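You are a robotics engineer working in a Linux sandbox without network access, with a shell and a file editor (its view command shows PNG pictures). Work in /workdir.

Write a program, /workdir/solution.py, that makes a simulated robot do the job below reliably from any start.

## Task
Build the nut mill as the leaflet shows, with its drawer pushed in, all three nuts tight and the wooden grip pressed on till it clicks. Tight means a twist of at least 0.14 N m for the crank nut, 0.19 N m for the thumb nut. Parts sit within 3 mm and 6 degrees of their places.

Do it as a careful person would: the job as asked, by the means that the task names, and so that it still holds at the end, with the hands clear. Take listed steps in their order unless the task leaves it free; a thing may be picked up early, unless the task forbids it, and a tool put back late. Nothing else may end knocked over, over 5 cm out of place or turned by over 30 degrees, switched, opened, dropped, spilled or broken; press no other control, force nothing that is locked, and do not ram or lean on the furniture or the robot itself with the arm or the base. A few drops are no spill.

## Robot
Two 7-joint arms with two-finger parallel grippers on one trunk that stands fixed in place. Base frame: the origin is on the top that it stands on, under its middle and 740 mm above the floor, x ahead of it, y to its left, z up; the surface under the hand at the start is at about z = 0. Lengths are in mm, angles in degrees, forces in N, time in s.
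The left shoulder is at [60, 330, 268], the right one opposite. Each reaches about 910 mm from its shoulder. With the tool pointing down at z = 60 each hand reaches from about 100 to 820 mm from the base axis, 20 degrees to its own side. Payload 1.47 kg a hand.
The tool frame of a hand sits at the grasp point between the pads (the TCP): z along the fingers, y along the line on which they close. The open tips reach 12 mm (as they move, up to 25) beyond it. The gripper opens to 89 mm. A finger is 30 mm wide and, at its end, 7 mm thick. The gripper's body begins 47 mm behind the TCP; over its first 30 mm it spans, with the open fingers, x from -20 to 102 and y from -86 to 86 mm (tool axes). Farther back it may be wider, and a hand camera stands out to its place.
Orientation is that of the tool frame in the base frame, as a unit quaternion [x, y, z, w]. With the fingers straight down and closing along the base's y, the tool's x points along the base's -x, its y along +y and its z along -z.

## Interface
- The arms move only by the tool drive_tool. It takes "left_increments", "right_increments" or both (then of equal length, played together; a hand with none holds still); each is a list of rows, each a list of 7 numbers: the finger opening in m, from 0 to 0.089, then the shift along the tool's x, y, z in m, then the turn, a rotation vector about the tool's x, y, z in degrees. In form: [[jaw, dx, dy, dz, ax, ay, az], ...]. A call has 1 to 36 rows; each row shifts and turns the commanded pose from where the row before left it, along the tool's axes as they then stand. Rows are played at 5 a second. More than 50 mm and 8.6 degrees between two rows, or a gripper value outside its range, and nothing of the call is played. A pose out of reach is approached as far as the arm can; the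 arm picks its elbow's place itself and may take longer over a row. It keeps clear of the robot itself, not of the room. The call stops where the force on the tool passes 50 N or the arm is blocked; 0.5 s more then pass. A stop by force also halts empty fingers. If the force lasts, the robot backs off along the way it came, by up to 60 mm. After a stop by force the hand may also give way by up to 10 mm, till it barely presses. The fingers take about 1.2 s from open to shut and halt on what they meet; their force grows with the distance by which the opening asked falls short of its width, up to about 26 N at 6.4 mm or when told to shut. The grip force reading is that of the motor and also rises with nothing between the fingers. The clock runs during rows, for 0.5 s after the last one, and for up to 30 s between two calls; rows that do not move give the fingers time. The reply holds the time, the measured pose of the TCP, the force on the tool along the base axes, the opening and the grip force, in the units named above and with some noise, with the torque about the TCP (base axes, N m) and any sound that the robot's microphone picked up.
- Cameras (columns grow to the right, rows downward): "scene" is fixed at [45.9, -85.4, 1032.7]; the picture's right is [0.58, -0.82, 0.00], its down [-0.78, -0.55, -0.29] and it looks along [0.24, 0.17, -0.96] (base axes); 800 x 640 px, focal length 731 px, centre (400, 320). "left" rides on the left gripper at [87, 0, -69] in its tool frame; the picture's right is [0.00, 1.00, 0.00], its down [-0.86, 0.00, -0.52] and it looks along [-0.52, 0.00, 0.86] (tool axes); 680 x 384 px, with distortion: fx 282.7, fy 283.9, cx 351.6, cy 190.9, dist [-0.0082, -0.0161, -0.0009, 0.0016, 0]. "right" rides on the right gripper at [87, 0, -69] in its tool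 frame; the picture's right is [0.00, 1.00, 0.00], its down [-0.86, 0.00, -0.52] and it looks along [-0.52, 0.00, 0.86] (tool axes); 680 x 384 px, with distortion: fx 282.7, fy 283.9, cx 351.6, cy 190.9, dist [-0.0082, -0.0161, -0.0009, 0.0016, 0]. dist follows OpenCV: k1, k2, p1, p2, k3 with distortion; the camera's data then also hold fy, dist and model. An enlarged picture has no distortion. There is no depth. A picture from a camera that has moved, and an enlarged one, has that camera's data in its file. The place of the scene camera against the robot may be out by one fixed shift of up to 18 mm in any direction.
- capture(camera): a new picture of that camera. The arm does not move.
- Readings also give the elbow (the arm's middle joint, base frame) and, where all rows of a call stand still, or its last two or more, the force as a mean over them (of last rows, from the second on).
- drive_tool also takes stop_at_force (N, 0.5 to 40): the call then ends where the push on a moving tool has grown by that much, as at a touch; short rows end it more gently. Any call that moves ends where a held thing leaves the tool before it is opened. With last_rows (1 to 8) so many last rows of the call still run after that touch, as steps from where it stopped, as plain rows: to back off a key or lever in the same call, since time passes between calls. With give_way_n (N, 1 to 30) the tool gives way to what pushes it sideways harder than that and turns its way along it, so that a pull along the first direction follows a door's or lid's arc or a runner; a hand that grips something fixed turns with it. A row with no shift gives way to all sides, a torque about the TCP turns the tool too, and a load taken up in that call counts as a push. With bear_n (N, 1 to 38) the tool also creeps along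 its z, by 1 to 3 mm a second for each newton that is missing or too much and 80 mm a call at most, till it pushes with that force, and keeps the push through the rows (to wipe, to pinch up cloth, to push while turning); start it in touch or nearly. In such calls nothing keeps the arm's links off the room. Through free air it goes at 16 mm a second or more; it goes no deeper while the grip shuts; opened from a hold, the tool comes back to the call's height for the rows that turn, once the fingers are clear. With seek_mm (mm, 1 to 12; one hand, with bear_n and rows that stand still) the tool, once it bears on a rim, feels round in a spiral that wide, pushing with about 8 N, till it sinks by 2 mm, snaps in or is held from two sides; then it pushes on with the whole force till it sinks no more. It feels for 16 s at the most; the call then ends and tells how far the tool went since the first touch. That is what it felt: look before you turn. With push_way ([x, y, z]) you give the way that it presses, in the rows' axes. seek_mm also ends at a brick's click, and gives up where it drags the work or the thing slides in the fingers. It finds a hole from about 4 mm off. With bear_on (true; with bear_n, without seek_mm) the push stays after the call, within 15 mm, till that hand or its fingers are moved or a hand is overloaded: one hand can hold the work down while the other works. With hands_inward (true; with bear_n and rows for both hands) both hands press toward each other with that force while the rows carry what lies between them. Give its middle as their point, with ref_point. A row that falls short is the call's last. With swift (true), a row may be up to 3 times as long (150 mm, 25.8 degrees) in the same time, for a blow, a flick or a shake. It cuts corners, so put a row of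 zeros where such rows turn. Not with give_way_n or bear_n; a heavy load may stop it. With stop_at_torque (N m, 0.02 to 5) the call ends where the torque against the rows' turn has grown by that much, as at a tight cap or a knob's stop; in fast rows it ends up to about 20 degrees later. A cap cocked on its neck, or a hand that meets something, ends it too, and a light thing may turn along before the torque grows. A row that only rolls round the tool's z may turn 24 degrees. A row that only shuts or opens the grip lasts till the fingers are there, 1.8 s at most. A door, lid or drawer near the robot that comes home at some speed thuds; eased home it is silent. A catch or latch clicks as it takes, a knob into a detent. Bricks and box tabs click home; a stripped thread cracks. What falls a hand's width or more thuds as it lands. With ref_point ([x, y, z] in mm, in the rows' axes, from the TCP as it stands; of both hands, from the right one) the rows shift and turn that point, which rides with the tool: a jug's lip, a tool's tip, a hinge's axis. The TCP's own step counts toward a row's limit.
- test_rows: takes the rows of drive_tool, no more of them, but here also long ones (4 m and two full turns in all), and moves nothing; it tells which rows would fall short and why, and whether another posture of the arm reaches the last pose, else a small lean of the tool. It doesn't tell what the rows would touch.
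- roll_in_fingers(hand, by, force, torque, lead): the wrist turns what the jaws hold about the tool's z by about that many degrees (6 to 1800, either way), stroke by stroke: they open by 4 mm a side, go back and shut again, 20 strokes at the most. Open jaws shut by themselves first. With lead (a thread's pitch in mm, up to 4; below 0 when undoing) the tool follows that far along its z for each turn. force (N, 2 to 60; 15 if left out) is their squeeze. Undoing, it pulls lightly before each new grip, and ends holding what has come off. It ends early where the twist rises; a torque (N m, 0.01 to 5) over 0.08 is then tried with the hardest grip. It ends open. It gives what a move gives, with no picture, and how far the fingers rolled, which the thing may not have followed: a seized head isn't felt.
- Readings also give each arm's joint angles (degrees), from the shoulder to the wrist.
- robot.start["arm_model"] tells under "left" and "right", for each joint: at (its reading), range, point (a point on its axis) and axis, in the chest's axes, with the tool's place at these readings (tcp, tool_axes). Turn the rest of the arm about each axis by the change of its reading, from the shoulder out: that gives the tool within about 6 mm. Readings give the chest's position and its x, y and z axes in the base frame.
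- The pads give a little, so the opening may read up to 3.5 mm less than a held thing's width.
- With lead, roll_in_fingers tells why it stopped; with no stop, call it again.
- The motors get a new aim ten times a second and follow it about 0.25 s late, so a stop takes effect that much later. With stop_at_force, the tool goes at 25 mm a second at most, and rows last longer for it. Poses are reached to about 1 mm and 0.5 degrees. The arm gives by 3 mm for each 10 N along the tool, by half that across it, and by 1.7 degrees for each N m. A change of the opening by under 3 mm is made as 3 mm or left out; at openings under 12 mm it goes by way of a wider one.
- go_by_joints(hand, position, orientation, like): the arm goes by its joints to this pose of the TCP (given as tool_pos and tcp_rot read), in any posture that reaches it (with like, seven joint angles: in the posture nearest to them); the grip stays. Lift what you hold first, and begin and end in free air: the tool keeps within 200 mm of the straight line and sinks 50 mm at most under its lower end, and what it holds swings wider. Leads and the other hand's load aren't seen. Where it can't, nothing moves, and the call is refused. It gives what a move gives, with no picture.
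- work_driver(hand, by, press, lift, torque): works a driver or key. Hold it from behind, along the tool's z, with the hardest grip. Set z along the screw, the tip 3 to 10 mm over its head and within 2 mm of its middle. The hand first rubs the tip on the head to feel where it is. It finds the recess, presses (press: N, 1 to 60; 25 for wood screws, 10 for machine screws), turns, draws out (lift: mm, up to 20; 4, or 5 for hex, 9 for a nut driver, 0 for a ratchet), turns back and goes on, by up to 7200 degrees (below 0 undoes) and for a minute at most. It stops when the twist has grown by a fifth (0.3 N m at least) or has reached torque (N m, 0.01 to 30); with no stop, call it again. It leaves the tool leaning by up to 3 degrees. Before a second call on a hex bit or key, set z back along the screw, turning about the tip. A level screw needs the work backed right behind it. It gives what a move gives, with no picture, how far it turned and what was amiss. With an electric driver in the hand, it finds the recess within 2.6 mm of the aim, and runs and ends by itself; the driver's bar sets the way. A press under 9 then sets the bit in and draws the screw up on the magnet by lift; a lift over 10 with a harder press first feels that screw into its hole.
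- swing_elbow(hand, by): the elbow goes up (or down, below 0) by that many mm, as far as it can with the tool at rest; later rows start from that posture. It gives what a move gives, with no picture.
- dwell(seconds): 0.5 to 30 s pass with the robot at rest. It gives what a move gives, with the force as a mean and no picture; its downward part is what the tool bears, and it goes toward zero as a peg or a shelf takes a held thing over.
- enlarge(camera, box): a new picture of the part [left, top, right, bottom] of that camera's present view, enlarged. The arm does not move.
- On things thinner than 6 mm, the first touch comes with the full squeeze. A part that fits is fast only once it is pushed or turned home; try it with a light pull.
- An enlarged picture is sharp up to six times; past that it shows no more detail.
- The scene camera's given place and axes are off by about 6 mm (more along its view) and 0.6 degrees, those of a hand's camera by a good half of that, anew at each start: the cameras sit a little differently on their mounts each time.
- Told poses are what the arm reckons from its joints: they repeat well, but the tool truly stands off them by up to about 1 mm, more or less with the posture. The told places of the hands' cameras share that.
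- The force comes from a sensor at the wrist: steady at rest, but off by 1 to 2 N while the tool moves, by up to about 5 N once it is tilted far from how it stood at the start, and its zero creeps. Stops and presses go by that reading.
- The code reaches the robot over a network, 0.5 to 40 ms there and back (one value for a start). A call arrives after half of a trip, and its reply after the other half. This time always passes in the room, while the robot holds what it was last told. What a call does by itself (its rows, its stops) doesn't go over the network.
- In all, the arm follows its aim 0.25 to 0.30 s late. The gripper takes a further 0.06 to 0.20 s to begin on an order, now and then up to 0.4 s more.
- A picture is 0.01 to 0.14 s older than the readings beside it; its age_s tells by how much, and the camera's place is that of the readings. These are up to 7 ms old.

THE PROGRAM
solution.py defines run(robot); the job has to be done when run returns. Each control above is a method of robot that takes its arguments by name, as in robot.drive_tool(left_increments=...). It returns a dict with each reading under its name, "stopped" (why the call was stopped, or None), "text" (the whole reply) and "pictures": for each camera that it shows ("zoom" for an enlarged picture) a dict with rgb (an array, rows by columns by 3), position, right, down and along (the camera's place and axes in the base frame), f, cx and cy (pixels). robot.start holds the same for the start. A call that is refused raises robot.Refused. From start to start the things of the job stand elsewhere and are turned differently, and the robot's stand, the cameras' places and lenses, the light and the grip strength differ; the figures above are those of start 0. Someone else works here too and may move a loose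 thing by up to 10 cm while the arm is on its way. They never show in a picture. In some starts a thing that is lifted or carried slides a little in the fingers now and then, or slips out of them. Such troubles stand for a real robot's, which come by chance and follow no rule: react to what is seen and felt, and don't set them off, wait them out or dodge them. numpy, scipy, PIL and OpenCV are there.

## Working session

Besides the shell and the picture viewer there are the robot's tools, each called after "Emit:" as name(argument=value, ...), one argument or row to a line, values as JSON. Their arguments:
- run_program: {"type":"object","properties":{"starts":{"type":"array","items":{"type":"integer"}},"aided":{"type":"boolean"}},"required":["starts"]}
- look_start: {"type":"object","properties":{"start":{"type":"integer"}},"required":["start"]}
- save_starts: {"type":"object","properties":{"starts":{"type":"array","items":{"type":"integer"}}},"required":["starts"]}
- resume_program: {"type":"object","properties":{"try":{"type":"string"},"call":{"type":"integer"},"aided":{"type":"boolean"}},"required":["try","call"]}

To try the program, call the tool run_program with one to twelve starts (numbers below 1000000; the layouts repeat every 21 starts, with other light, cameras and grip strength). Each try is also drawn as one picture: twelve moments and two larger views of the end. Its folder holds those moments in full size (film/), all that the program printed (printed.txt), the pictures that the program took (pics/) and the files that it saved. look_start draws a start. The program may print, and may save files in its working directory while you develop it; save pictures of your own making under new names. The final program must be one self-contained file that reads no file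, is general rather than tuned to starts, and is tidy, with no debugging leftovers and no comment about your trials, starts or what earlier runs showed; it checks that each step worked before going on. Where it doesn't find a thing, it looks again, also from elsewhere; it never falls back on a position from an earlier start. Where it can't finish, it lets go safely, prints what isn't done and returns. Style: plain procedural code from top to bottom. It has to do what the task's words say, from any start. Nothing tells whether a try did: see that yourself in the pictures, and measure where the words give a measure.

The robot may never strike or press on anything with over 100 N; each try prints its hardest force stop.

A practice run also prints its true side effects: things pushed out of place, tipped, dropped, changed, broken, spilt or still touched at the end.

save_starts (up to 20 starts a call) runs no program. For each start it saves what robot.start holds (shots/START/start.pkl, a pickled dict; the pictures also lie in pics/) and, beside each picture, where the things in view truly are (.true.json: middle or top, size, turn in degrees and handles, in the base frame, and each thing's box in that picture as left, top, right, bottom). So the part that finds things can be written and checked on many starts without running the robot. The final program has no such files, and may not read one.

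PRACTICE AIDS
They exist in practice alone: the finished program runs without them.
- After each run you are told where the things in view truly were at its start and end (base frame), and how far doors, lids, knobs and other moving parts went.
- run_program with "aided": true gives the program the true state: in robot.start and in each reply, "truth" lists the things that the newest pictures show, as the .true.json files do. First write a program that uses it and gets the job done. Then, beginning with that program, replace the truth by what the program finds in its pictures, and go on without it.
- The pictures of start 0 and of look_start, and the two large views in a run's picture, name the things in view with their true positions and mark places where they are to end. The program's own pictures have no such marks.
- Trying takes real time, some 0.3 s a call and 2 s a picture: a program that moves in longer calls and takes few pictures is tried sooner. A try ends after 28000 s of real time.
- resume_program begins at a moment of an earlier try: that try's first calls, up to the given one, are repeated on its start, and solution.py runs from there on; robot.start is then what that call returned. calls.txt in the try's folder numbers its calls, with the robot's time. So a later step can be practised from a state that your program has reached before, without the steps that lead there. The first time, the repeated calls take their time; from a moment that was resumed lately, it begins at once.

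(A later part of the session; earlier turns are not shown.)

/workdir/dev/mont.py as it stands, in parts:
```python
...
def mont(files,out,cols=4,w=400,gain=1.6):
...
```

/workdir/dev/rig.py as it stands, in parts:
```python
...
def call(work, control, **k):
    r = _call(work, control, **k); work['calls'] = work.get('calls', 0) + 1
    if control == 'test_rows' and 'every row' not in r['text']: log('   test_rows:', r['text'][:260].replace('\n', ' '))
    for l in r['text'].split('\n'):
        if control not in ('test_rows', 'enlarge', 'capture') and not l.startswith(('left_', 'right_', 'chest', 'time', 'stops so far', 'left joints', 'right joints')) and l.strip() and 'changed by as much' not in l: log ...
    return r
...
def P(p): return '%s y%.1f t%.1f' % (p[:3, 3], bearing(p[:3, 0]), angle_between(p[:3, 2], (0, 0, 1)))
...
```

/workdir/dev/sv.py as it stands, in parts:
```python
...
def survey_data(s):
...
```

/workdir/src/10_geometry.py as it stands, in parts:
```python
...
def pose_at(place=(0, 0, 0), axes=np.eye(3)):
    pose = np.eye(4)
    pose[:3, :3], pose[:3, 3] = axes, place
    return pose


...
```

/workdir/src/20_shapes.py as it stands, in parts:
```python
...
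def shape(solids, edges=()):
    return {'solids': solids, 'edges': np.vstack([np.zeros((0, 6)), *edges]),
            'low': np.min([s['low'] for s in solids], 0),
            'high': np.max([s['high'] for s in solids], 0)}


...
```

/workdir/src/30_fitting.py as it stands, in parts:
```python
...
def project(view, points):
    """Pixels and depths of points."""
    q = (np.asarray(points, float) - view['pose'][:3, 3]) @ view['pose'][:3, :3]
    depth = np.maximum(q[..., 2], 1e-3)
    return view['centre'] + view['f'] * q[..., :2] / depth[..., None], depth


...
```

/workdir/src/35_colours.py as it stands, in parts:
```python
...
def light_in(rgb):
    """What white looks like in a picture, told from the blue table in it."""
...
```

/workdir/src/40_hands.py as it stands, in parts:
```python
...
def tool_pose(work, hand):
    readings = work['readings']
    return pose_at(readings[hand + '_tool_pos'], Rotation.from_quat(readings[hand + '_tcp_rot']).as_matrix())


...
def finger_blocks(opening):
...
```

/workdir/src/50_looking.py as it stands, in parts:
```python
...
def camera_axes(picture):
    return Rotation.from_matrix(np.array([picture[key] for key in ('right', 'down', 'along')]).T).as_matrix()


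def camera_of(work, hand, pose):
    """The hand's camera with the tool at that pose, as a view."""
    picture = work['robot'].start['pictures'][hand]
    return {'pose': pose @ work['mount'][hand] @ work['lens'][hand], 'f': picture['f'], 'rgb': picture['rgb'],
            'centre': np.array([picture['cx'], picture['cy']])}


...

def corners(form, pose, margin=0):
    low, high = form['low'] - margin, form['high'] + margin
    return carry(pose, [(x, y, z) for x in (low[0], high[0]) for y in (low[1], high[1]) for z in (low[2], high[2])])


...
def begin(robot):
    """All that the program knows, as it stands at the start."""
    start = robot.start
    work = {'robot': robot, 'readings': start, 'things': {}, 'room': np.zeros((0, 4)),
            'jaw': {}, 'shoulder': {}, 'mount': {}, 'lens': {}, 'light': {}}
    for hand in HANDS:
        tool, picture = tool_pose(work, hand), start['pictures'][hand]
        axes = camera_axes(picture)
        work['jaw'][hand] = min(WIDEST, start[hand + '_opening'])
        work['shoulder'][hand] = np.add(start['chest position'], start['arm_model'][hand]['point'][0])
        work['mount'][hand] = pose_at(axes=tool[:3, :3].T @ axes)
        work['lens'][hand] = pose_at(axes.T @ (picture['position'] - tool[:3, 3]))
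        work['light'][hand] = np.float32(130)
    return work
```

```bash
cd /workdir; cat src/55_finding* src/60_handling*
```

```text
# ---------------------------------------------------------------------------------------------
# Finding things in wide views
# ---------------------------------------------------------------------------------------------

CELL = 5
ROUND = ('ring', 'shaft', 'hopper', 'spacer', 'thumb nut', 'bush', 'collar', 'crank nut', 'grip')
TWO_FACED = ('spacer', 'bush', 'collar', 'bar')
LYING_TILT = {'grip': 82, 'hopper': 73, 'shaft': 96}


def middle_of(form, pose):
    return carry(pose, (form['low'] + form['high']) / 2)


def resting(form, axes, place=(0, 0, 0)):
    """The pose with those axes that has the shape's middle over the place and its underside level with it."""
    pose = pose_at(axes=axes)
    return shifted(pose, np.subtract(place, (*middle_of(form, pose)[:2], carry(pose, surface(form))[:, 2].min())))


def stances(kind, fallen):
    """Ways in which a part rests, as (rotation, whether turning it about the vertical shows)."""
    ways = [(np.eye(3), kind not in ROUND)]
    if kind == 'crank':
        ways += [(spin((0, tilt, 0)), True) for tilt in (-14, 12)]
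    if kind == 'grip' or fallen and kind in ROUND:
        ways.append((spin((0, LYING_TILT.get(kind, 90), 0)), True))
    if fallen and kind not in TWO_FACED + ('shaft',):
        ways.append((spin((0, 166 if kind == 'crank' else 180, 0)), kind not in ROUND))
    if fallen and kind not in ROUND:
        ways += [(spin(turn), True) for turn in ((90, 0, 0), (-90, 0, 0), (0, 90, 0), (0, -90, 0))[::1]]
    return ways


def placed(work, leave_out=()):
    return [(SHAPES[thing['kind']], pose_of(work, name)) for name, thing in work['things'].items() if name not in leave_out]


def table_grid(work, z):
    (x0, y0), (x1, y1) = work['table']
    return np.stack(np.meshgrid(np.arange(x0, x1, CELL), np.arange(y0, y1, CELL), [z], indexing='ij'), -1)[:, :, 0]


def unexplained(work, view):
    """Colours of the pixels that no known thing accounts for; the rest is -1."""
    return np.where(silhouette(view, view['screens'] + placed(work), 2), -1, colours(view).astype(np.int8))


def likely_places(work, kind, views, images, z, count):
    """Places on the level z that show the kind's colour in most views."""
    grid = table_grid(work, z)
    hits, seen = np.zeros((2, *grid.shape[:2]), np.float32)
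    for view, image in zip(views, images):
        colour = pick_out(view, image, grid, -1)
        hits += colour == COLOUR_OF[kind]
        seen += colour >= 0
    size = np.sort(SHAPES[kind]['high'][:2] - SHAPES[kind]['low'][:2]).mean() / CELL
    share = (hits / (seen + 0.5)) ** 2
    heat = cv2.GaussianBlur(share, (0, 0), 0.3 * size) - cv2.GaussianBlur(share, (0, 0), 0.8 * size)
    places, least = [], max(0.01, 0.15 * heat.max())
    while len(places) < count and heat.max() > least:
        row, column = np.unravel_index(heat.argmax(), heat.shape)
        places.append(grid[row, column])
        cv2.circle(heat, (int(column), int(row)), int(0.6 * size) + 1, 0, -1)
    return places


def best_views(views, images, points, count):
    """The views that show the points best, cut down to them."""
    worth = [np.mean(pick_out(view, image, points, -1) >= 0) ** 2 * view['f'] / project(view, points)[1].mean()
             for view, image in zip(views, images)]
    return [cropped(views[i], points) for i in np.argsort(worth)[::-1][:count] if worth[i] > 0.2 * max(worth)]


def colour_share(kind, pose, views, others=()):
    """How much of the part's outline is filled with its colour."""
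    hits = total = 0
    for view in views:
        inside = silhouette(view, [(SHAPES[kind], pose)], -1) & ~silhouette(view, [*view['screens'], *others])
        hits, total = hits + (colours(view)[inside] == COLOUR_OF[kind]).sum(), total + inside.sum()
    return hits / (total + 20)


def try_at(work, kind, place, views, fallen=False):
    """The pose near the place in which the part suits the views best, with its score."""
    form = SHAPES[kind]
    size = np.linalg.norm((form['high'] - form['low'])[:2])
    others = [(other, pose) for other, pose in placed(work) if distance_to(other, carry(inverse(pose), [place]))[0] < 100]
    offers = []
    for axes, turns in stances(kind, fallen):
        grain = max(1.5, size / 35)
        yaws = range(0, 180 if kind in ('body', *TWO_FACED) else 360, 8 if size > 80 else 15) if turns else [0]
        poses = [resting(form, spin((0, 0, yaw)) @ axes, place) for yaw in yaws]
        pose = sweep(form, poses, views[:2], level_grid(6 + size / 8, grain), grain, others)[0]
        play = np.array([3, 3, 3, 5, 5, 5]) if kind == 'crank' else 3 * LEVEL_PLAY * (1, 1, 1, 1, 1, turns)
        pose, match = fit(form, pose, views, play, (3 * grain, 2 * grain, 2, 1.2, 0.8), others)
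        offers.append((match * min(1, 2 * colour_share(kind, pose, views, others)), pose))
    return max(offers, key=lambda offer: offer[0])


def offers_for(work, kind, views, images, fallen=False, floor=0):
    """Scored poses in which the part may rest on the floor level."""
    form = SHAPES[kind]
    height = {'body': 55, 'board': 8, 'crank': 12, 'grip': 14, 'spacer': 30}.get(kind, 0.8 * form['high'][2])
    reach = np.linalg.norm(form['high'] - form['low']) * 0.5 + 8
    offers = []
    for place in likely_places(work, kind, views, images, floor + (12 if fallen else height), 2 if reach > 80 else 7):
        place = np.r_[place[:2], floor]
        box = np.array([(x, y, z) for x in (-reach, 0, reach) for y in (-reach, 0, reach) for z in (0, form['high'][2])])
        chosen = best_views(views, images, place + box, 4)
        if chosen:
            offers.append(try_at(work, kind, place, chosen, fallen))
    return offers


def find_table(work, views):
    """Widens the known top to all that the views show of it."""
    grid = np.stack(np.meshgrid(np.arange(-100, 1000, CELL), np.arange(-1000, 1200, CELL), [0], indexing='ij'), -1)[:, :, 0]
    blue = sum(pick_out(view, colours(view), grid, -1) == TABLE for view in views) > 0
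    blue = cv2.morphologyEx(blue.astype(np.uint8), cv2.MORPH_OPEN, np.ones((7, 7)))
    count, labels, sizes, _ = cv2.connectedComponentsWithStats(blue)
    points = grid[np.isin(labels, 1 + np.flatnonzero(sizes[1:, 4] > 400))][:, :2]
    work['table'] = np.array([points.min(0), points.max(0)])


def find_leaflets(work, views):
    form, (near, far) = SHAPES['leaflet'], work['table']
    shifts = np.array([(x, y, 0) for x in np.arange(far[0] - 150, far[0] - 60, 6) for y in np.arange(near[1], far[1], 6)])
    for number in (1, 2):
        scores = np.zeros(len(shifts))
        for view in views:
            inner = form['edges'][::4, :3] * (0.94, 0.95, 0.9) + (0, 0, 12)
            outer = form['edges'][::4, :3] * (1.1, 1.05, 1)
            a, b = (pick_out(view, colours(view), shifts[:, None] + points, -1) for points in (inner, outer))
            scores += ((a == PALE) & (b == TABLE)).sum(1) - (a == TABLE).sum(1)
        place = shifts[scores.argmax()]
        pose, match = fit(form, pose_at(place), views, 10 * LEVEL_PLAY, (12, 6, 3, 2))
        log('leaflet', P(pose), match, scores.max())
        if match > 0.25:
            work['things'][f'leaflet {number}'] = {'kind': 'leaflet', 'pose': pose, 'doubt': 3}
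        shifts = shifts[np.abs(shifts[:, 1] - place[1]) > 400]
# ---------------------------------------------------------------------------------------------
# Taking and setting down
# ---------------------------------------------------------------------------------------------

# Where a part is held: the spot, the height of the finger tips there, its width between the
# pads, and the headings of the tool in the part's axes.
ANY_WAY = tuple(range(0, 360, 15))
HOLDS = {
    'drawer': ((0, -17), 14, 54, (90, 270)),
    'ring': ((0, 0), 10.5, 48, ANY_WAY),
    'shaft': ((0, 0), 72, 10, ANY_WAY),
    'hopper': ((0, 0), 37, 84.5, ANY_WAY),
    'spacer': ((0, 0), 38, 20, ANY_WAY),
    'bar': ((0, 0), 1.5, 24, (0, 180)),
    'thumb nut': ((0, 0), 4, 26, ANY_WAY),
    'bush': ((0, 0), 2, 24, ANY_WAY),
    'collar': ((0, 0), 3, 28, ANY_WAY),
    'crank': ((28, 0), 2, 20, (0, 180)),
    'crank nut': ((0, 0), 4, 22, ANY_WAY),
    'grip': ((0, 0), 17, 26, ANY_WAY),
}
GAPE = 10
UP = np.array([0, 0, 1.0])


def holding_pose(spot, width, heading, pitch):
    """The tool's pose with its lowest finger corner level with the spot and its pads above it."""
    axes, tip = tool_axes(heading, pitch), finger_reach(width)
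    pad = axes @ (-8 * np.clip(pitch / 30, -1, 1), 0, tip - 6)
    corner = axes @ (-15.5 * np.sign(pitch), 0, tip)
    return pose_at(np.subtract(spot, (pad[0], pad[1], corner[2])), axes)


def hold_on(kind, heading, pitch):
    """The tool's pose in the axes of the part that it holds."""
    spot, tips, width, _ = HOLDS[kind]
    return holding_pose((*spot, tips), width, heading, pitch)


def awkwardness(work, hand, pose, opening, cloud, rise):
    """How ill a pose suits the hand, coming straight down to it; infinite if it won't do."""
    terms = arm_terms(work, hand, pose)
    if abs(terms[3]) > 158:
        return np.inf
    room = ROOMY
    for height in spread(0, rise, 15):
        room = min(room, clearance(work, hand, shifted(pose, height * UP), opening, cloud))
        if room < 1:
            return np.inf
    return 12 / room + (terms[3] / 120) ** 4 + np.linalg.norm(terms[4:]) / 12


def ranked(options, cost):
    costs = [cost(option) for option in options]
    return [options[i] for i in np.argsort(costs, kind='stable') if np.isfinite(costs[i])]


def descend(work, hand, pose, force):
    """Goes straight to the pose, or till it feels that force; gives how far short it ends."""
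    start = tool_pose(work, hand)
    way = pose[:3, 3] - start[:3, 3]
    go_straight(work, hand, pose, 4.5, stop_at_force=force)
    return (pose[:3, 3] - tool_pose(work, hand)[:3, 3]) @ way / np.linalg.norm(way)


def rise(work, hand, height):
    go_straight(work, hand, shifted(tool_pose(work, hand), height * UP), 12)


def measure(work, hand, name, reach=6, swing=0):
    """Looks at a standing thing from where the hand is and corrects its pose; gives the match."""
    thing = work['things'][name]
    form = SHAPES[thing['kind']]
    view = look(work, hand, corners(form, thing['pose'], reach))
    pose, match = find_near(form, thing['pose'], [view], reach, swing, neighbours(work, name))
    log('   measure', name, P(pose), 'moved', (pose - thing['pose'])[:3, 3], 'match %.2f' % match)
    if match > 0.25:
        thing.update(pose=pose, doubt=0)
    return match


def measure_held(work, hand, name, play=(1, 1, 0, 0, 0, 1)):
    thing = work['things'][name]
    form, pose = SHAPES[thing['kind']], pose_of(work, name)
    view = look(work, hand, corners(form, pose, 4))
    found, match = fit(form, pose, [view], np.array(play, float))
    free, match2 = fit(form, found, [view], np.array([2, 2, 1, 1, 1, 2.]))
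    tool = view['tool']
    log('   held', name, 'd', tool[:3, :3].T @ (found - pose)[:3, 3], '%.2f' % match, 'free', tool[:3, :3].T @ (free - pose)[:3, 3], tool[:3, :3].T @ spin_of(free[:3, :3] @ pose[:3, :3].T), '%.2f' % match2)
    thing['in hand'] = inverse(tool) @ free
    return match


def take(work, hand, name, pitches=(0,), suits=lambda hold: True):
    thing = work['things'][name]
    kind, form = thing['kind'], SHAPES[thing['kind']]
    _, tips, width, headings = HOLDS[kind]
    opening, above = min(width + GAPE, WIDEST), form['high'][2] - tips + 30
    cloud = obstacles(work, [name])
    holds = [hold_on(kind, heading, pitch) for pitch in pitches for heading in headings]
    for hold in ranked(holds, lambda hold: awkwardness(work, hand, thing['pose'] @ hold, opening, cloud, above)):
        route = suits(hold) and find_route(work, hand, shifted(thing['pose'] @ hold, above * UP), [thing['pose'] @ hold])
        if route:
            break
    else:
        return False
    work['jaw'][hand] = opening
    follow(work, hand, route)
    standing = thing['pose']
    measure(work, hand, name, 6, 0 if headings is ANY_WAY else 5)
    if headings is ANY_WAY:
        thing['pose'][:3, :3] = standing[:3, :3]
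    goal = thing['pose'] @ hold
    settle(work, hand, shifted(goal, (above - 22) * UP), 0.5)
    log('   short', descend(work, hand, goal, 3))
    settle(work, hand, goal, 0.4)
    set_jaw(work, hand, 0); show(work, hand, 'gripped ' + name)
    thing.update({'hand': hand, 'in hand': inverse(hold)})
    measure_held(work, hand, name)
    rise(work, hand, 35); show(work, hand, 'lifted')
    measure_held(work, hand, name)
    return True


def let_go(work, hand, name):
    thing = work['things'][name]
    thing.update(pose=pose_of(work, name), hand=None)
    set_jaw(work, hand, HOLDS[thing['kind']][2] + 8)


def hover_over(work, hand, name, seats, above):
    """Carries the held part to above the best of the seats; gives that seat."""
    thing = work['things'][name]
    hold, cloud, opening = inverse(thing['in hand']), obstacles(work), min(HOLDS[thing['kind']][2] + 8, WIDEST)
    for seat in ranked(seats, lambda seat: awkwardness(work, hand, seat @ hold, opening, cloud, above))[:8]:
        route = find_route(work, hand, shifted(seat @ hold, above * UP), [seat @ hold])
        if route:
            follow(work, hand, route)
            return seat
    raise RuntimeError(f'no way to carry the {name}')


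def all_round(pose):
    return [pose @ turned((0, 0, yaw)) for yaw in ANY_WAY]
```

```bash
cd /workdir; cat dev/rig.py dev/sv.py /tmp/t2.py dev/exp.py; cat solution.py
```

```text
"""Dev rig: loads src/*.py into one namespace, logs calls, keeps views, checkpoints."""
import glob, os, pickle, time, sys, traceback
for _f in sorted(glob.glob('/workdir/src/[0-9]*.py')): exec(compile(open(_f).read(), _f, 'exec'))
np.set_printoptions(precision=2, suppress=True, linewidth=200)
LOG = None
def log(*a):
    global LOG
    if LOG is None: LOG = open('log.txt', 'a', buffering=1)
    print(*a, file=LOG)
_call, _look = call, look
def call(work, control, **k):
    r = _call(work, control, **k); work['calls'] = work.get('calls', 0) + 1
    if control == 'test_rows' and 'every row' not in r['text']: log('   test_rows:', r['text'][:260].replace('\n', ' '))
    for l in r['text'].split('\n'):
        if control not in ('test_rows', 'enlarge', 'capture') and not l.startswith(('left_', 'right_', 'chest', 'time', 'stops so far', 'left joints', 'right joints')) and l.strip() and 'changed by as much' not in l: log('   #%d %s:' % (work['calls'], control), l[:330])
    return r
def look(work, hand, points=None):
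    v = _look(work, hand, points); v['id'] = work['calls']
    os.makedirs('views', exist_ok=True)
    pickle.dump(dict(view=v, things=work['things'], lens=work['lens']), open('views/%04d.pkl' % work['calls'], 'wb'))
    return v
def show(work, hand, tag=''):
    r = work['readings']; p = tool_pose(work, hand)
    log('#%d' % work.get('calls', 0), tag, 't%.0f' % r['time'], p[:3, 3], 'h%.1f' % bearing(p[:3, 0]), 'F', r[hand + '_wrist_force'], 'T', r[hand + '_wrist_torque'], 'op', r[hand + '_opening'], r[hand + '_grip_force'])
def P(p): return '%s y%.1f t%.1f' % (p[:3, 3], bearing(p[:3, 0]), angle_between(p[:3, 2], (0, 0, 1)))
def checkpoint(work, tag):
    os.makedirs('state', exist_ok=True)
    pickle.dump(({k: v for k, v in work.items() if k not in ('robot', 'readings')}, work.get('pictures0') or work['robot'].start['pictures']), open('state/%s.pkl' % tag, 'wb'))
    log('CHECKPOINT', tag, 'call', work.get('calls', 0))
def restore(robot, run, tag):
    work, pics = pickle.load(open('/workdir/runs/%s/state/%s.pkl' % (run, tag), 'rb'))
    robot.start['pictures'] = pics
    return dict(work, robot=robot, readings=robot.start)
def draw(v, items, s=1.5, gain=1.5, others=()):
    im = cv2.resize(np.clip(v['rgb'][:, :, ::-1] * float(gain), 0, 255).astype('u1'), None, fx=s, fy=s, interpolation=cv2.INTER_CUBIC)
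    for i, (form, pose) in enumerate(items):
        for p in visible_edges(form, pose, v, [*others, *items[:i], *items[i + 1:]])[1]:
            cv2.circle(im, tuple(np.round(((p + .5) * s - .5) * 16).astype(int)), 16, [(0, 0, 255), (0, 255, 0), (255, 0, 255)][i % 3], -1, cv2.LINE_AA, 4)
    return im
KINDS = {'mill body': 'body', 'meal drawer': 'drawer', 'burr ring': 'ring', 'cone shaft': 'shaft', 'brass hopper': 'hopper', 'bridge bar': 'bar', 'nylon bush': 'bush', 'knurled collar': 'collar', 'crank arm': 'crank', 'long spacer': 'spacer', 'wooden grip': 'grip', 'crank nut': 'crank nut', 'thumb nut': 'thumb nut', 'parts board': 'board'}
def guarded(work, fn):
    try: fn()
    except BaseException:
        checkpoint(work, 'crash'); pickle.dump({k: v for k, v in work['readings'].items() if k != 'pictures'}, open('state/readings.pkl', 'wb')); raise
exec(open('/workdir/dev/rig.py').read())
import json
sys.path.insert(0,'/workdir/dev'); from mont import mont
def survey_data(s):
    d=pickle.load(open(f'/workdir/runs/027_start{s}/survey.pkl','rb')); T=list(d['truth'])
    for c in ('scene','left','right'): T+=json.load(open(f'/workdir/shots/{s}/pics/000_{c}.true.json'))['things']
    U={}
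    for o in T: U.setdefault((o['name'],round(o['centre'][0]/10),round(o['centre'][1]/10)),o)
    d['truth']=[]
    for o in U.values():
        if not any(q['name']==o['name'] and np.linalg.norm(np.subtract(q['centre'],o['centre']))<15 for q in d['truth']): d['truth'].append(o)
    return d
def true_pose(o):
    k=KINDS[o['name']]; p=flat_pose(*o['centre'][:2],max(0,o['foot_top_z'][0]),o['yaw'])
    return p@flat_pose(-37.5,0) if k=='crank' else p
exec(open('/workdir/dev/sv.py').read())
log=print
class R: pass
for s in map(int,sys.argv[1:]):
    t0=time.time(); d=survey_data(s); r=R(); r.start=d['start']; work=begin(r); views=d['views'][:10]
    for v in views: v['light']=light_in(d['start']['pictures'][v['hand']]['rgb']); v['screens']=[(hand_shape(89),v['tool'])]
    find_table(work,views[:2]); a=work['table']; find_table(work,views); print('== start',s,a.ravel(),work['table'].ravel())
    find_leaflets(work,views)
    for h in HANDS: work['things'][h+' base']=dict(kind='arm base',pose=flat_pose(*work['shoulder'][h][:2]),doubt=0)
    def err(k,p):
        c=middle_of(SHAPES[k],p); o=min(d['truth'],key=lambda o:np.linalg.norm((c-o['centre'])[:2])+(0 if KINDS.get(o['name'])==k else 10)); e=np.linalg.norm((c-o['centre'])[:2])
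        return '%s%.1f'%('' if KINDS.get(o['name'])==k else o['name'][-6:]+'!',e) if e<15 else 'X'
    for group in (['body','board'],['hopper','drawer','crank','grip','thumb nut','ring','spacer','crank nut','bush','collar']):
        images=[unexplained(work,v) for v in views]
        for k in group:
            t=time.time(); of=sorted(offers_for(work,k,views,images),key=lambda o:-o[0])
            print('  %-9s %.1fs'%(k,time.time()-t),' '.join('%.2f(%s)'%(m,err(k,p)) for m,p in of[:5]),P(of[0][1]) if k in('crank','body','board') else '')
            if k in('body','board'): work['things'][k]=dict(kind=k,pose=of[0][1],doubt=2)
def put(work,hand,name,base,local,free,sym=ANY_WAY,force=8,extra=2):
    T=work['things']; t0=time.time()
    seats=[T[base]['pose']@local@turned((0,0,a)) for a in sym]
    seat=hover_over(work,hand,name,seats,free+14); rel=inverse(T[base]['pose'])@seat
    measure_held(work,hand,name); measure(work,hand,base,3)
    goal=T[base]['pose']@rel@inverse(T[name]['in hand'])
    settle(work,hand,shifted(goal,(free+3)*UP)); show(work,hand,'over'); look(work,hand,corners(SHAPES[T[name]['kind']],pose_of(work,name),15))
    short=descend(work,hand,shifted(goal,-extra*UP),force)-extra
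    show(work,hand,'down short %.1f'%short); log('   lateral',(tool_pose(work,hand)-goal)[:2,3],'time',time.time()-t0)
    look(work,hand,corners(SHAPES[T[name]['kind']],pose_of(work,name),15))
    return short,T[base]['pose']@rel
def release(work,hand,name,seat,up):
    let_go(work,hand,name); work['things'][name]['pose']=seat; show(work,hand,'open'); rise(work,hand,up)
    v=look(work,hand,corners(SHAPES[work['things'][name]['kind']],seat,10))
    p,m=fit(SHAPES[work['things'][name]['kind']],seat,[v],np.array([1,1,1,0,0,1.]),others=neighbours(work,name)); log('   after',name,P(inverse(work['things']['body']['pose'])@p),'%.2f'%m)
def stage(work,hand,name,xy,pitches=(15,30,45)):
    T=work['things']; assert take(work,hand,name,pitches)
    seat=hover_over(work,hand,name,all_round(flat_pose(*xy)),30)
    descend(work,hand,shifted(seat@inverse(T[name]['in hand']),-2*UP),3)
    let_go(work,hand,name); T[name]['pose']=flat_pose(*T[name]['pose'][:2,3],0,bearing(T[name]['pose'][:3,0])); rise(work,hand,40)
exec(open('/workdir/dev/rig.py').read()); exec(open('/workdir/dev/exp.py').read())
def run(robot):
    work=restore(robot,'014_start10','cleared'); L='left'; T=work['things']
    log({n:t['pose'][:2,3].round().tolist() for n,t in T.items()})
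    def drag(side,vec):
        b=T['body']['pose']; post=carry(b,(side*58,0,80)); cloud=obstacles(work)
        gs=[holding_pose(post,8,bearing(vec)+a,0) for a in (90,-90)]
        g=ranked(gs,lambda g:awkwardness(work,L,g,20,cloud,80))[0]
        work['jaw'][L]=20; assert travel(work,L,shifted(g,80*UP))
        measure(work,L,'body',6,5); b=T['body']['pose']; g=shifted(g,carry(b,(side*58,0,80))-post)
        settle(work,L,shifted(g,70*UP),.5); log('short',descend(work,L,g,5)); set_jaw(work,L,0); show(work,L,'gripped')
        for k in (1,2):
            log(go_straight(work,L,shifted(g,np.r_[vec,0]*k/2),5)); show(work,L,'dragged')
        set_jaw(work,L,20); show(work,L,'open'); rise(work,L,80)
        r=carry(b,(side*58,0,0))[:2]-b[:2,3]
        T['body']['pose']=shifted(b,np.r_[vec,0]*.75)
        v=look(work,L,corners(SHAPES['body'],T['body']['pose'],30))
        p,m=find_near(SHAPES['body'],T['body']['pose'],[v],25,30); T['body']['pose']=p
        log('DRAG',side,vec,'from',P(b),'to',P(p),m,'post moved',carry(p,(side*58,0,0))-carry(b,(side*58,0,0)))
    def go():
        drag(1,np.array([50,10.]))
        drag(-1,np.array([-70,0.]))
        drag(-1,np.array([-40,60.]))
        drag(1,np.array([-20,60.]))
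    guarded(work,go)
```

```bash
cd /workdir; sed -i "s/v\['screens'\]=\[(hand_shape(89),v\['tool'\])\]/v['screens']=[(shape(finger_blocks(89)),v['tool'])]/" /tmp/t2.py; cp /tmp/t2.py dev/t2.py; OMP_NUM_THREADS=1 python dev/t2.py 0 7 9
```

```text
== start 0 [ 290 -705  750  515] [  -55 -1000   750   515]
leaflet [649.06  59.16   0.  ] y0.6 t0.0 0.21272649113712758 94.0
leaflet [ 650.7  -675.84    0.  ] y0.2 t0.0 0.33644510538958444 31.0
  body      1.4s 0.26(2.3) 0.04(X) [382.86  40.01   0.  ] y3.1 t0.0
  board     0.7s 0.22(3.3) 0.06(drawer!10.1) [ 468.65 -146.13   -0.  ] y-93.4 t0.0
  hopper    0.3s 0.35(1.7) 0.12(X) 0.11(X) 0.04(X) 0.04(X) 
  drawer    1.9s 0.44(X) 0.33(X) 0.26(0.6) 0.26(X) 0.18(X) 
  crank     1.7s 0.39(X) 0.33(7.7) [ 182.65 -170.13   18.39] y99.8 t4.8
  grip      1.2s 0.39(3.9) 0.27(X) 0.20(X) 0.19(X) 0.18(X) 
  thumb nut 0.3s 0.32(2.2) 0.24(X) 0.21(X) 0.18(1.7) 0.14(X) 
  ring      0.4s 0.43(X) 0.34(X) 0.33(1.4) 0.16(hopper!3.7) 0.07(spacer!12.6) 
  spacer    0.3s 0.43(1.8) 0.22(2.3) 0.13(hopper!13.3) 0.07(r ring!13.0) 0.06(X) 
  crank nut 0.3s 0.23(X) 0.22(spacer!1.4) 0.20(spacer!3.3) 0.17(X) 0.11(X) 
  bush      0.2s 0.25(4.5) 0.12(X) 0.12(X) 0.10(X) 0.10(X) 
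  collar    0.3s 0.13(X) 0.12(X) 0.08(X) 0.07(X) 0.07(X) 
== start 7 [ 260 -625  695  865] [-100 -760  695  865]
leaflet [594.29 415.65   0.  ] y0.2 t0.0 0.3257608900670203 81.0
leaflet [ 595.41 -322.46    0.  ] y0.5 t0.0 0.24723701844740148 75.0
  body      1.4s 0.43(1.8) 0.05(X) [228.42 471.14   0.  ] y22.1 t0.0
  board     0.8s 0.29(ge bar!1.4) 0.20(X) [393.34 191.58   0.  ] y-88.7 t0.0
  hopper    0.1s 0.56(2.9) 0.08(X) 0.07(X) 0.04(X) 
  drawer    5.2s 0.37(1.5) 0.33(X) 0.27(X) 0.25(X) 0.22(X) 
  crank     4.2s 0.40(2.4) 0.30(X) 0.23(X) [511.16  89.92  -0.6 ] y143.2 t3.4
  grip      1.6s 0.41(1.6) 0.36(X) 0.29(X) 0.26(X) 0.21(X) 
  thumb nut 0.2s 0.44(0.9) 0.29(1.8) 0.24(X) 0.23(X) 0.20(X) 
  ring      0.6s 0.31(1.8) 0.11(X) 0.10(X) 0.10(X) 0.09(X) 
  spacer    0.4s 0.46(1.8) 0.43(3.6) 0.41(2.3) 0.12(X) 0.11(r ring!11.6) 
  crank nut 0.3s 0.26(spacer!1.6) 0.24(spacer!2.8) 0.18(r ring!11.5) 0.15(X) 0.14(X) 
  bush      0.3s 0.40(1.2) 0.11(X) 0.09(X) 0.09(X) 0.07(X) 
  collar    0.3s 0.09(X) 0.09(X) 0.07(X) 0.07(X) 0.06(X) 
== start 9 [ 245 -830  755  615] [  -60 -1000   755   625]
leaflet [645.43 125.23   0.  ] y1.8 t0.0 0.23258137705110182 91.0
leaflet [ 644.84 -574.81   -0.  ] y-0.2 t0.0 0.4016521951685308 51.0
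  body      1.6s 0.25(0.7) 0.06(X) [445.45 172.5    0.  ] y95.8 t0.0
  board     0.8s 0.17(2.2) 0.06(X) [406.9 -34.    0. ] y-84.1 t0.0
  hopper    0.4s 0.30(3.7) 0.20(X) 0.18(2.1) 0.06(X) 0.04(X) 
  drawer    2.4s 0.31(5.6) 0.28(X) 0.25(X) 0.18(X) 0.18(X) 
  crank     2.5s 0.35(4.0) 0.26(X) 0.21(X) [171.47  36.94  20.34] y27.8 t13.4
  grip      1.6s 0.36(6.6) 0.30(X) 0.28(X) 0.23(X) 0.23(X) 
  thumb nut 0.3s 0.28(X) 0.26(1.0) 0.21(X) 0.21(X) 0.18(X) 
  ring      0.6s 0.40(7.7) 0.22(X) 0.17(X) 0.11(X) 0.08(X) 
  spacer    0.4s 0.43(3.3) 0.38(4.9) 0.18(X) 0.11(r ring!11.6) 0.08(X) 
  crank nut 0.3s 0.36(2.9) 0.22(spacer!1.7) 0.20(X) 0.18(X) 0.14(spacer!3.7) 
  bush      0.3s 0.44(3.0) 0.14(X) 0.10(X) 0.05(X) 0.04(X) 
  collar    0.3s 0.35(n bush!4.0) 0.14(X) 0.08(X) 0.06(X) 0.05(X) 
```

View /workdir/start0/pics/000_scene.png

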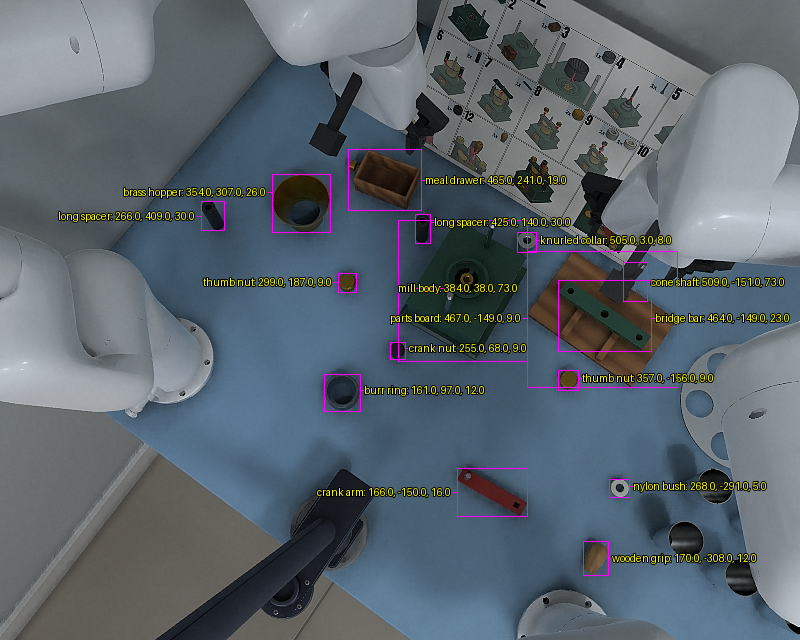

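```bash
cd /workdir; cat > /tmp/a.py <<'E'
exec(open('/workdir/dev/sv.py').read())
d=survey_data(0); print(d.keys(), len(d['views']))
v=d['views'][2]; print(v.keys(), v['f'], v['centre'], v['rgb'].shape)
for t in v['tiles']: print(t['f'], t['centre'], t['rgb'].shape, np.abs(t['pose']-v['pose']).max())
for v in d['views']: print(v['hand'], P(v['tool']))
for o in d['truth']: print(o['name'], o['centre'], o['size'], o['yaw'])
E
python /tmp/a.py; cat dev/mont.py; cat runs/027_start0/solution.py 2>/dev/null | head -50; ls runs/027_start0
```

```text
dict_keys(['views', 'truth', 'scene', 'start']) 13
dict_keys(['rgb', 'f', 'centre', 'hand', 'stand', 'pose', 'tool', 'slopes', 'light', 'screens', 'tag', 'tiles', 'joints', 'readings']) 239.2 [366.2 188. ] (385, 680, 3)
464.5 [682.  368.4] (385, 680, 3) 0.0
505.5 [ 38.7 370.4] (385, 680, 3) 0.009901890048666928
455.0 [682.    9.1] (385, 680, 3) 0.013976811329470706
500.5 [39.4  8.1] (385, 680, 3) 0.01694197281981502
left [416.7 201.2 280.3] y180.0 t179.9
right [ 446.5 -122.1  279.3] y180.0 t180.0
right [400.2 -99.9 299.1] y34.0 t179.8
right [ 419.3 -100.1  300.3] y33.9 t139.9
right [ 449.6 -330.2  299.8] y0.1 t140.2
right [ 390.5 -329.4  300.4] y0.0 t179.6
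left [389.7 329.3 299.7] y-0.1 t180.0
left [450.5 330.2 300. ] y0.2 t140.1
left [419.1 100.4 299.9] y-33.8 t140.0
left [400.1  99.7 300.5] y-34.3 t179.5
left [389.7 340.2 299.1] y-45.0 t165.1
left [389.6 340.  299.2] y89.8 t130.1
left [390.4 329.9 299.6] y0.0 t179.9
mill body [384.0, 38.0, 73.0] [160.0, 130.0, 146.0] 4.0
meal drawer [465.0, 241.0, 19.0] [55.0, 107.0, 38.0] -169.0
burr ring [161.0, 97.0, 12.0] [48.0, 48.0, 24.0] -43.0
cone shaft [509.0, -151.0, 73.0] [29.0, 29.0, 124.0] -93.0
brass hopper [354.0, 307.0, 26.0] [85.0, 85.0, 52.0] -76.0
bridge bar [464.0, -149.0, 23.0] [142.0, 24.0, 10.0] -93.0
nylon bush [268.0, -291.0, 5.0] [24.0, 23.0, 10.0] 171.0
knurled collar [505.0, 3.0, 8.0] [28.0, 27.0, 15.0] -168.0
crank arm [166.0, -150.0, 16.0] [97.0, 20.0, 32.0] 95.0
long spacer [266.0, 409.0, 30.0] [20.0, 19.0, 60.0] 86.0
long spacer [425.0, 140.0, 30.0] [20.0, 19.0, 60.0] 161.0
wooden grip [170.0, -308.0, 12.0] [26.0, 26.0, 40.0] -109.0
crank nut [255.0, 68.0, 9.0] [22.0, 22.0, 18.0] -21.0
thumb nut [357.0, -156.0, 9.0] [26.0, 26.0, 18.0] -173.0
thumb nut [299.0, 187.0, 9.0] [26.0, 26.0, 18.0] 154.0
parts board [467.0, -149.0, 9.0] [180.0, 124.0, 18.0] -93.0
kulfi mould [321.0, -374.0, 43.0] [44.0, 44.0, 85.0] 90.0
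import cv2,numpy as np,sys
def mont(files,out,cols=4,w=400,gain=1.6):
    ims=[]
    for a in files:
        im=cv2.imread(a) if isinstance(a,str) else a
        im=np.clip(im*float(gain),0,255).astype('u1')
        im=cv2.resize(im,(w,int(im.shape[0]*w/im.shape[1])),interpolation=cv2.INTER_AREA)
        if isinstance(a,str): cv2.putText(im,a.split('/')[-1][:-4],(4,14),0,0.45,(0,255,255),1)
        ims.append(im)
    h=max(i.shape[0] for i in ims)
    ims=[np.pad(i,((0,h-i.shape[0]),(0,0),(0,0))) for i in ims]
    while len(ims)%cols: ims.append(ims[0]*0)
    cv2.imwrite(out,np.vstack([np.hstack(ims[i:i+cols]) for i in range(0,len(ims),cols)]))
if __name__=='__main__':
    mont(sys.argv[5:],sys.argv[1],int(sys.argv[2]),int(sys.argv[3]),float(sys.argv[4]))
exec(open('/workdir/dev/rig.py').read())
look=_look
def run(robot):
    work=begin(robot); out=[]; truth={}
    def note(r):
        for o in r.get('truth',[]): truth[(o['name'],round(o['centre'][0]/8),round(o['centre'][1]/8))]=o
    note(robot.start)
    real=robot.enlarge
    def shoot(hand,tag):
        v=look(work,hand); v['tag']=tag; v['tiles']=[]
        for box in ([0,0,350,198],[330,0,680,198],[0,186,350,384],[330,186,680,384]):
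            r=robot.enlarge(camera=hand,box=box); note(r); p=r['pictures']['zoom']
            stand=pose_at(v['tool'][:3,3],camera_axes(p))
            v['tiles'].append(dict(v,rgb=p['rgb'],f=p['f'],centre=np.array([p['cx'],p['cy']])-.5,stand=stand,pose=stand@work['lens'][hand],slopes={},tiles=None))
        v['joints']=work['readings'][hand+'_joint angles']; v['readings']={k:x for k,x in work['readings'].items() if k not in('pictures','truth')}
        out.append(v)
    for h in HANDS:
        call(work,'swing_elbow',hand=h,by=300); log(h,work['readings'][h+'_joint angles']); work['jaw'][h]=89; shoot(h,'start')
    for hand,x,y,z,hd,p in [('right',400,-100,300,34,0),('right',420,-100,300,34,40),('right',450,-330,300,0,40),('right',390,-330,300,0,0),
            ('left',390,330,300,0,0),('left',450,330,300,0,40),('left',420,100,300,-34,40),('left',400,100,300,-34,0),('left',390,340,300,-45,-15),('left',390,340,300,90,50),('left',390,330,300,0,0)]:
        ok=travel(work,hand,pose_at((x,y,z),tool_axes(hd,p))); log(hand,x,y,hd,p,ok,work['readings'][hand+'_joint angles'],work['readings']['time'])
        if ok: shoot(hand,(x,y,hd,p))
    r=robot.capture(camera='scene'); note(r)
    pickle.dump(dict(views=out,truth=list(truth.values()),scene=r['pictures']['scene'],start=robot.start),open('survey.pkl','wb'))
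calls.txt
film
film.png
log.txt
pics
printed.txt
solution.py
survey.pkl
```

```bash
cd /workdir; python - <<'E'
import re
s=open('src/50_looking.py').read()
a=s.index('def look(work'); b=s.index('def corners')
new='''def enlarged(work, hand, box):
    """A part of the hand camera's picture, as a view."""
    pose = tool_pose(work, hand)
    picture = call(work, 'enlarge', camera=hand, box=[int(value) for value in box])['pictures']['zoom']
    stand = pose_at(pose[:3, 3], camera_axes(picture))
    fingers = shape(finger_blocks(work['readings'][hand + '_opening']))
    return {'rgb': picture['rgb'], 'f': picture['f'], 'centre': np.array([picture['cx'], picture['cy']]) - 0.5,
            'hand': hand, 'stand': stand, 'pose': stand @ work['lens'][hand], 'slopes': {},
            'light': work['light'][hand], 'screens': [(fingers, pose)]}


def look(work, hand, points):
    """A view from the hand's camera, enlarged to the points."""
    camera = camera_of(work, hand, tool_pose(work, hand))
    size = np.array(camera['rgb'].shape[1::-1])
    pixels = project(camera, points)[0].clip(0, size)
    share = np.clip(((np.ptp(pixels, axis=0) + 12) / size).max(), 1 / 6, 1)
    corner = np.clip((pixels.min(0) + pixels.max(0) - share * size) / 2, 0, size * (1 - share))
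    return enlarged(work, hand, (*corner, *corner + share * size))


def lens_matrix(view):
    return np.array([[view['f'], 0, view['centre'][0]], [0, view['f'], view['centre'][1]], [0, 0, 1]])


def joined(whole, quarters):
    """The whole view at twice its size, pieced together from enlarged quarters."""
    height, width = whole['rgb'].shape[:2]
    view, pieces = dict(whole, f=2 * whole['f'], centre=2 * whole['centre'] + 0.5), []
    for quarter, corner in zip(quarters, ((0, 0), (width, 0), (0, height), (width, height))):
        warp = (lens_matrix(dict(view, centre=view['centre'] - corner)) @ view['pose'][:3, :3].T
                @ quarter['pose'][:3, :3] @ np.linalg.inv(lens_matrix(quarter)))
        pieces.append(cv2.warpPerspective(quarter['rgb'], warp, (width, height), borderMode=cv2.BORDER_REPLICATE))
    return dict(view, rgb=np.vstack([np.hstack(pieces[:2]), np.hstack(pieces[2:])]))


def look_wide(work, hand):
    """All that the hand's camera shows, in detail."""
    height, width = work['robot'].start['pictures'][hand]['rgb'].shape[:2]
    corners = [(x * width, y * height) for y in (0, 0.46) for x in (0, 0.46)]
    quarters = [enlarged(work, hand, (x, y, x + 0.54 * width, y + 0.54 * height)) for x, y in corners]
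    return joined(enlarged(work, hand, (0, 0, width, height)), quarters)


'''
s=s[:a]+new+s[b:]
s=s.replace("work['light'][hand] = np.float32(130)","work['light'][hand] = light_in(picture['rgb'])")
open('src/50_looking.py','w').write(s)
E
cat >> dev/sv.py <<'E'
class R: pass
def survey_work(s):
    d=survey_data(s); r=R(); r.start=d['start']; work=begin(r); views=[]
    for v in d['views'][:10]:
        v['light']=work['light'][v['hand']]; v['screens']=[(shape(finger_blocks(89)),v['tool'])]
        w=joined(v,v['tiles']); w['tiles']=None; views.append(w)
    d['views']=None
    return d,work,views
E
cat > /tmp/a.py <<'E'
exec(open('/workdir/dev/sv.py').read())
d,work,views=survey_work(7)
mont([views[i]['rgb'][:,:,::-1] for i in (6,9)],'/workdir/dev/m.png',1,1100,1.3)
E
python /tmp/a.py
```

```text
(no output)
```

View /workdir/dev/m.png

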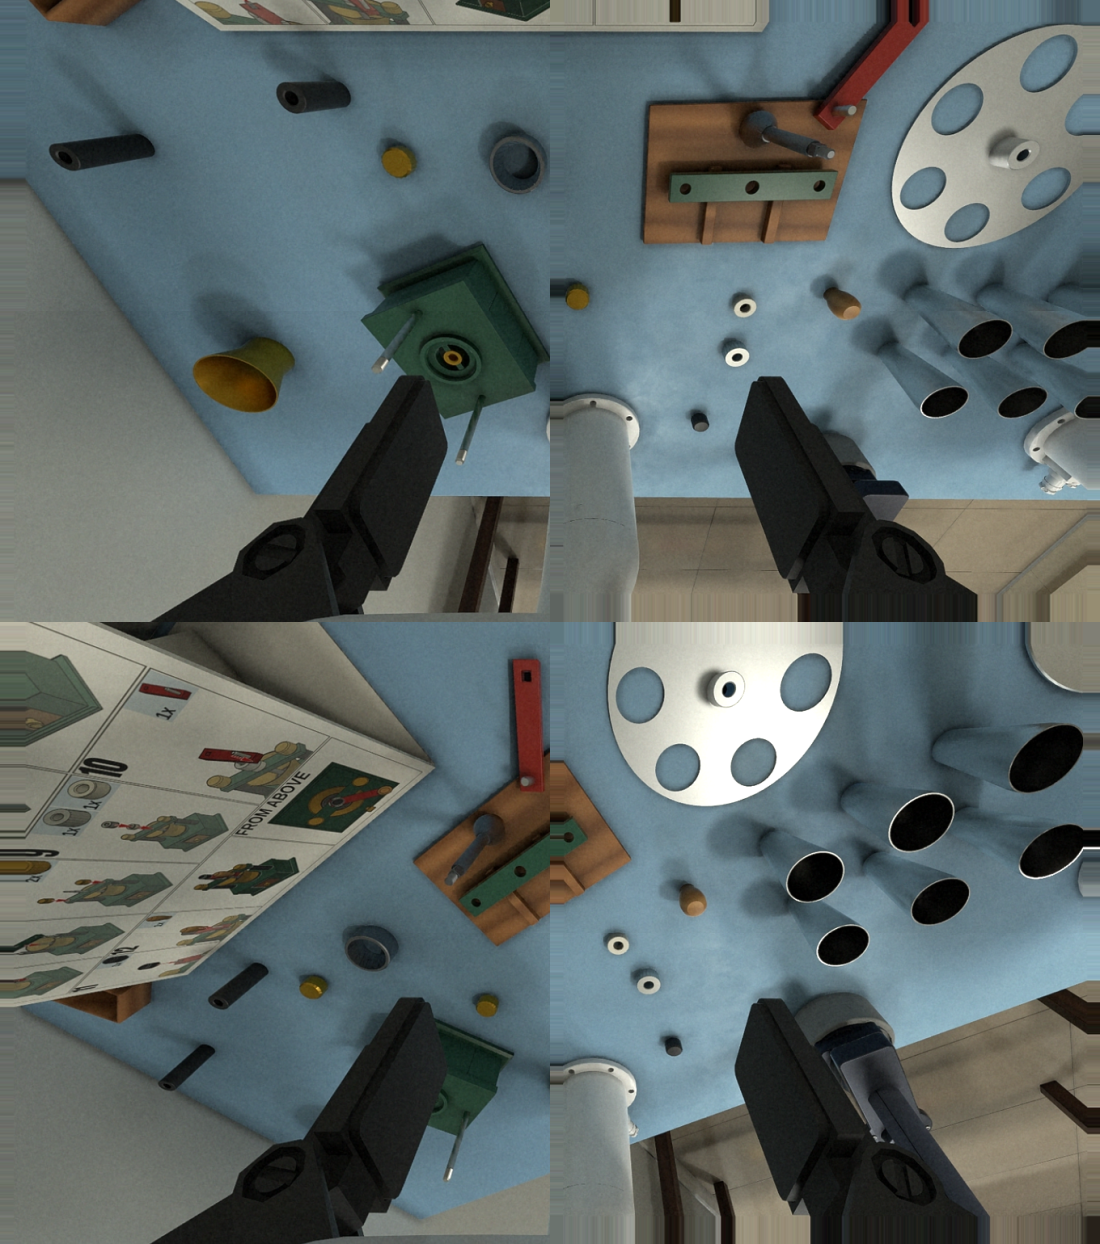

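```bash
cd /workdir; python - <<'E'
s=open('src/50_looking.py').read()
a=s.index('def joined('); b=s.index('def corners')
new='''def joined(whole, quarters):
    """The whole view at twice its size, with the enlarged quarters laid over it."""
    view = dict(whole, f=2 * whole['f'], centre=2 * whole['centre'] + 0.5, rgb=cv2.resize(whole['rgb'], None, fx=2, fy=2))
    for quarter in quarters:
        warp = lens_matrix(view) @ view['pose'][:3, :3].T @ quarter['pose'][:3, :3] @ np.linalg.inv(lens_matrix(quarter))
        cv2.warpPerspective(quarter['rgb'], warp, view['rgb'].shape[1::-1], view['rgb'], borderMode=cv2.BORDER_TRANSPARENT)
    return view


def look_wide(work, hand):
    """All that the hand's camera shows, in detail."""
    height, width = work['robot'].start['pictures'][hand]['rgb'].shape[:2]
    boxes = np.array([(x, y, x + 0.54, y + 0.54) for y in (0, 0.46) for x in (0, 0.46)]) * (width, height, width, height)
    return joined(enlarged(work, hand, (0, 0, width, height)), [enlarged(work, hand, box) for box in boxes])


'''
s=s[:a]+new+s[b:]
open('src/50_looking.py','w').write(s)
E
python /tmp/a.py
```

```text
(no output)
```

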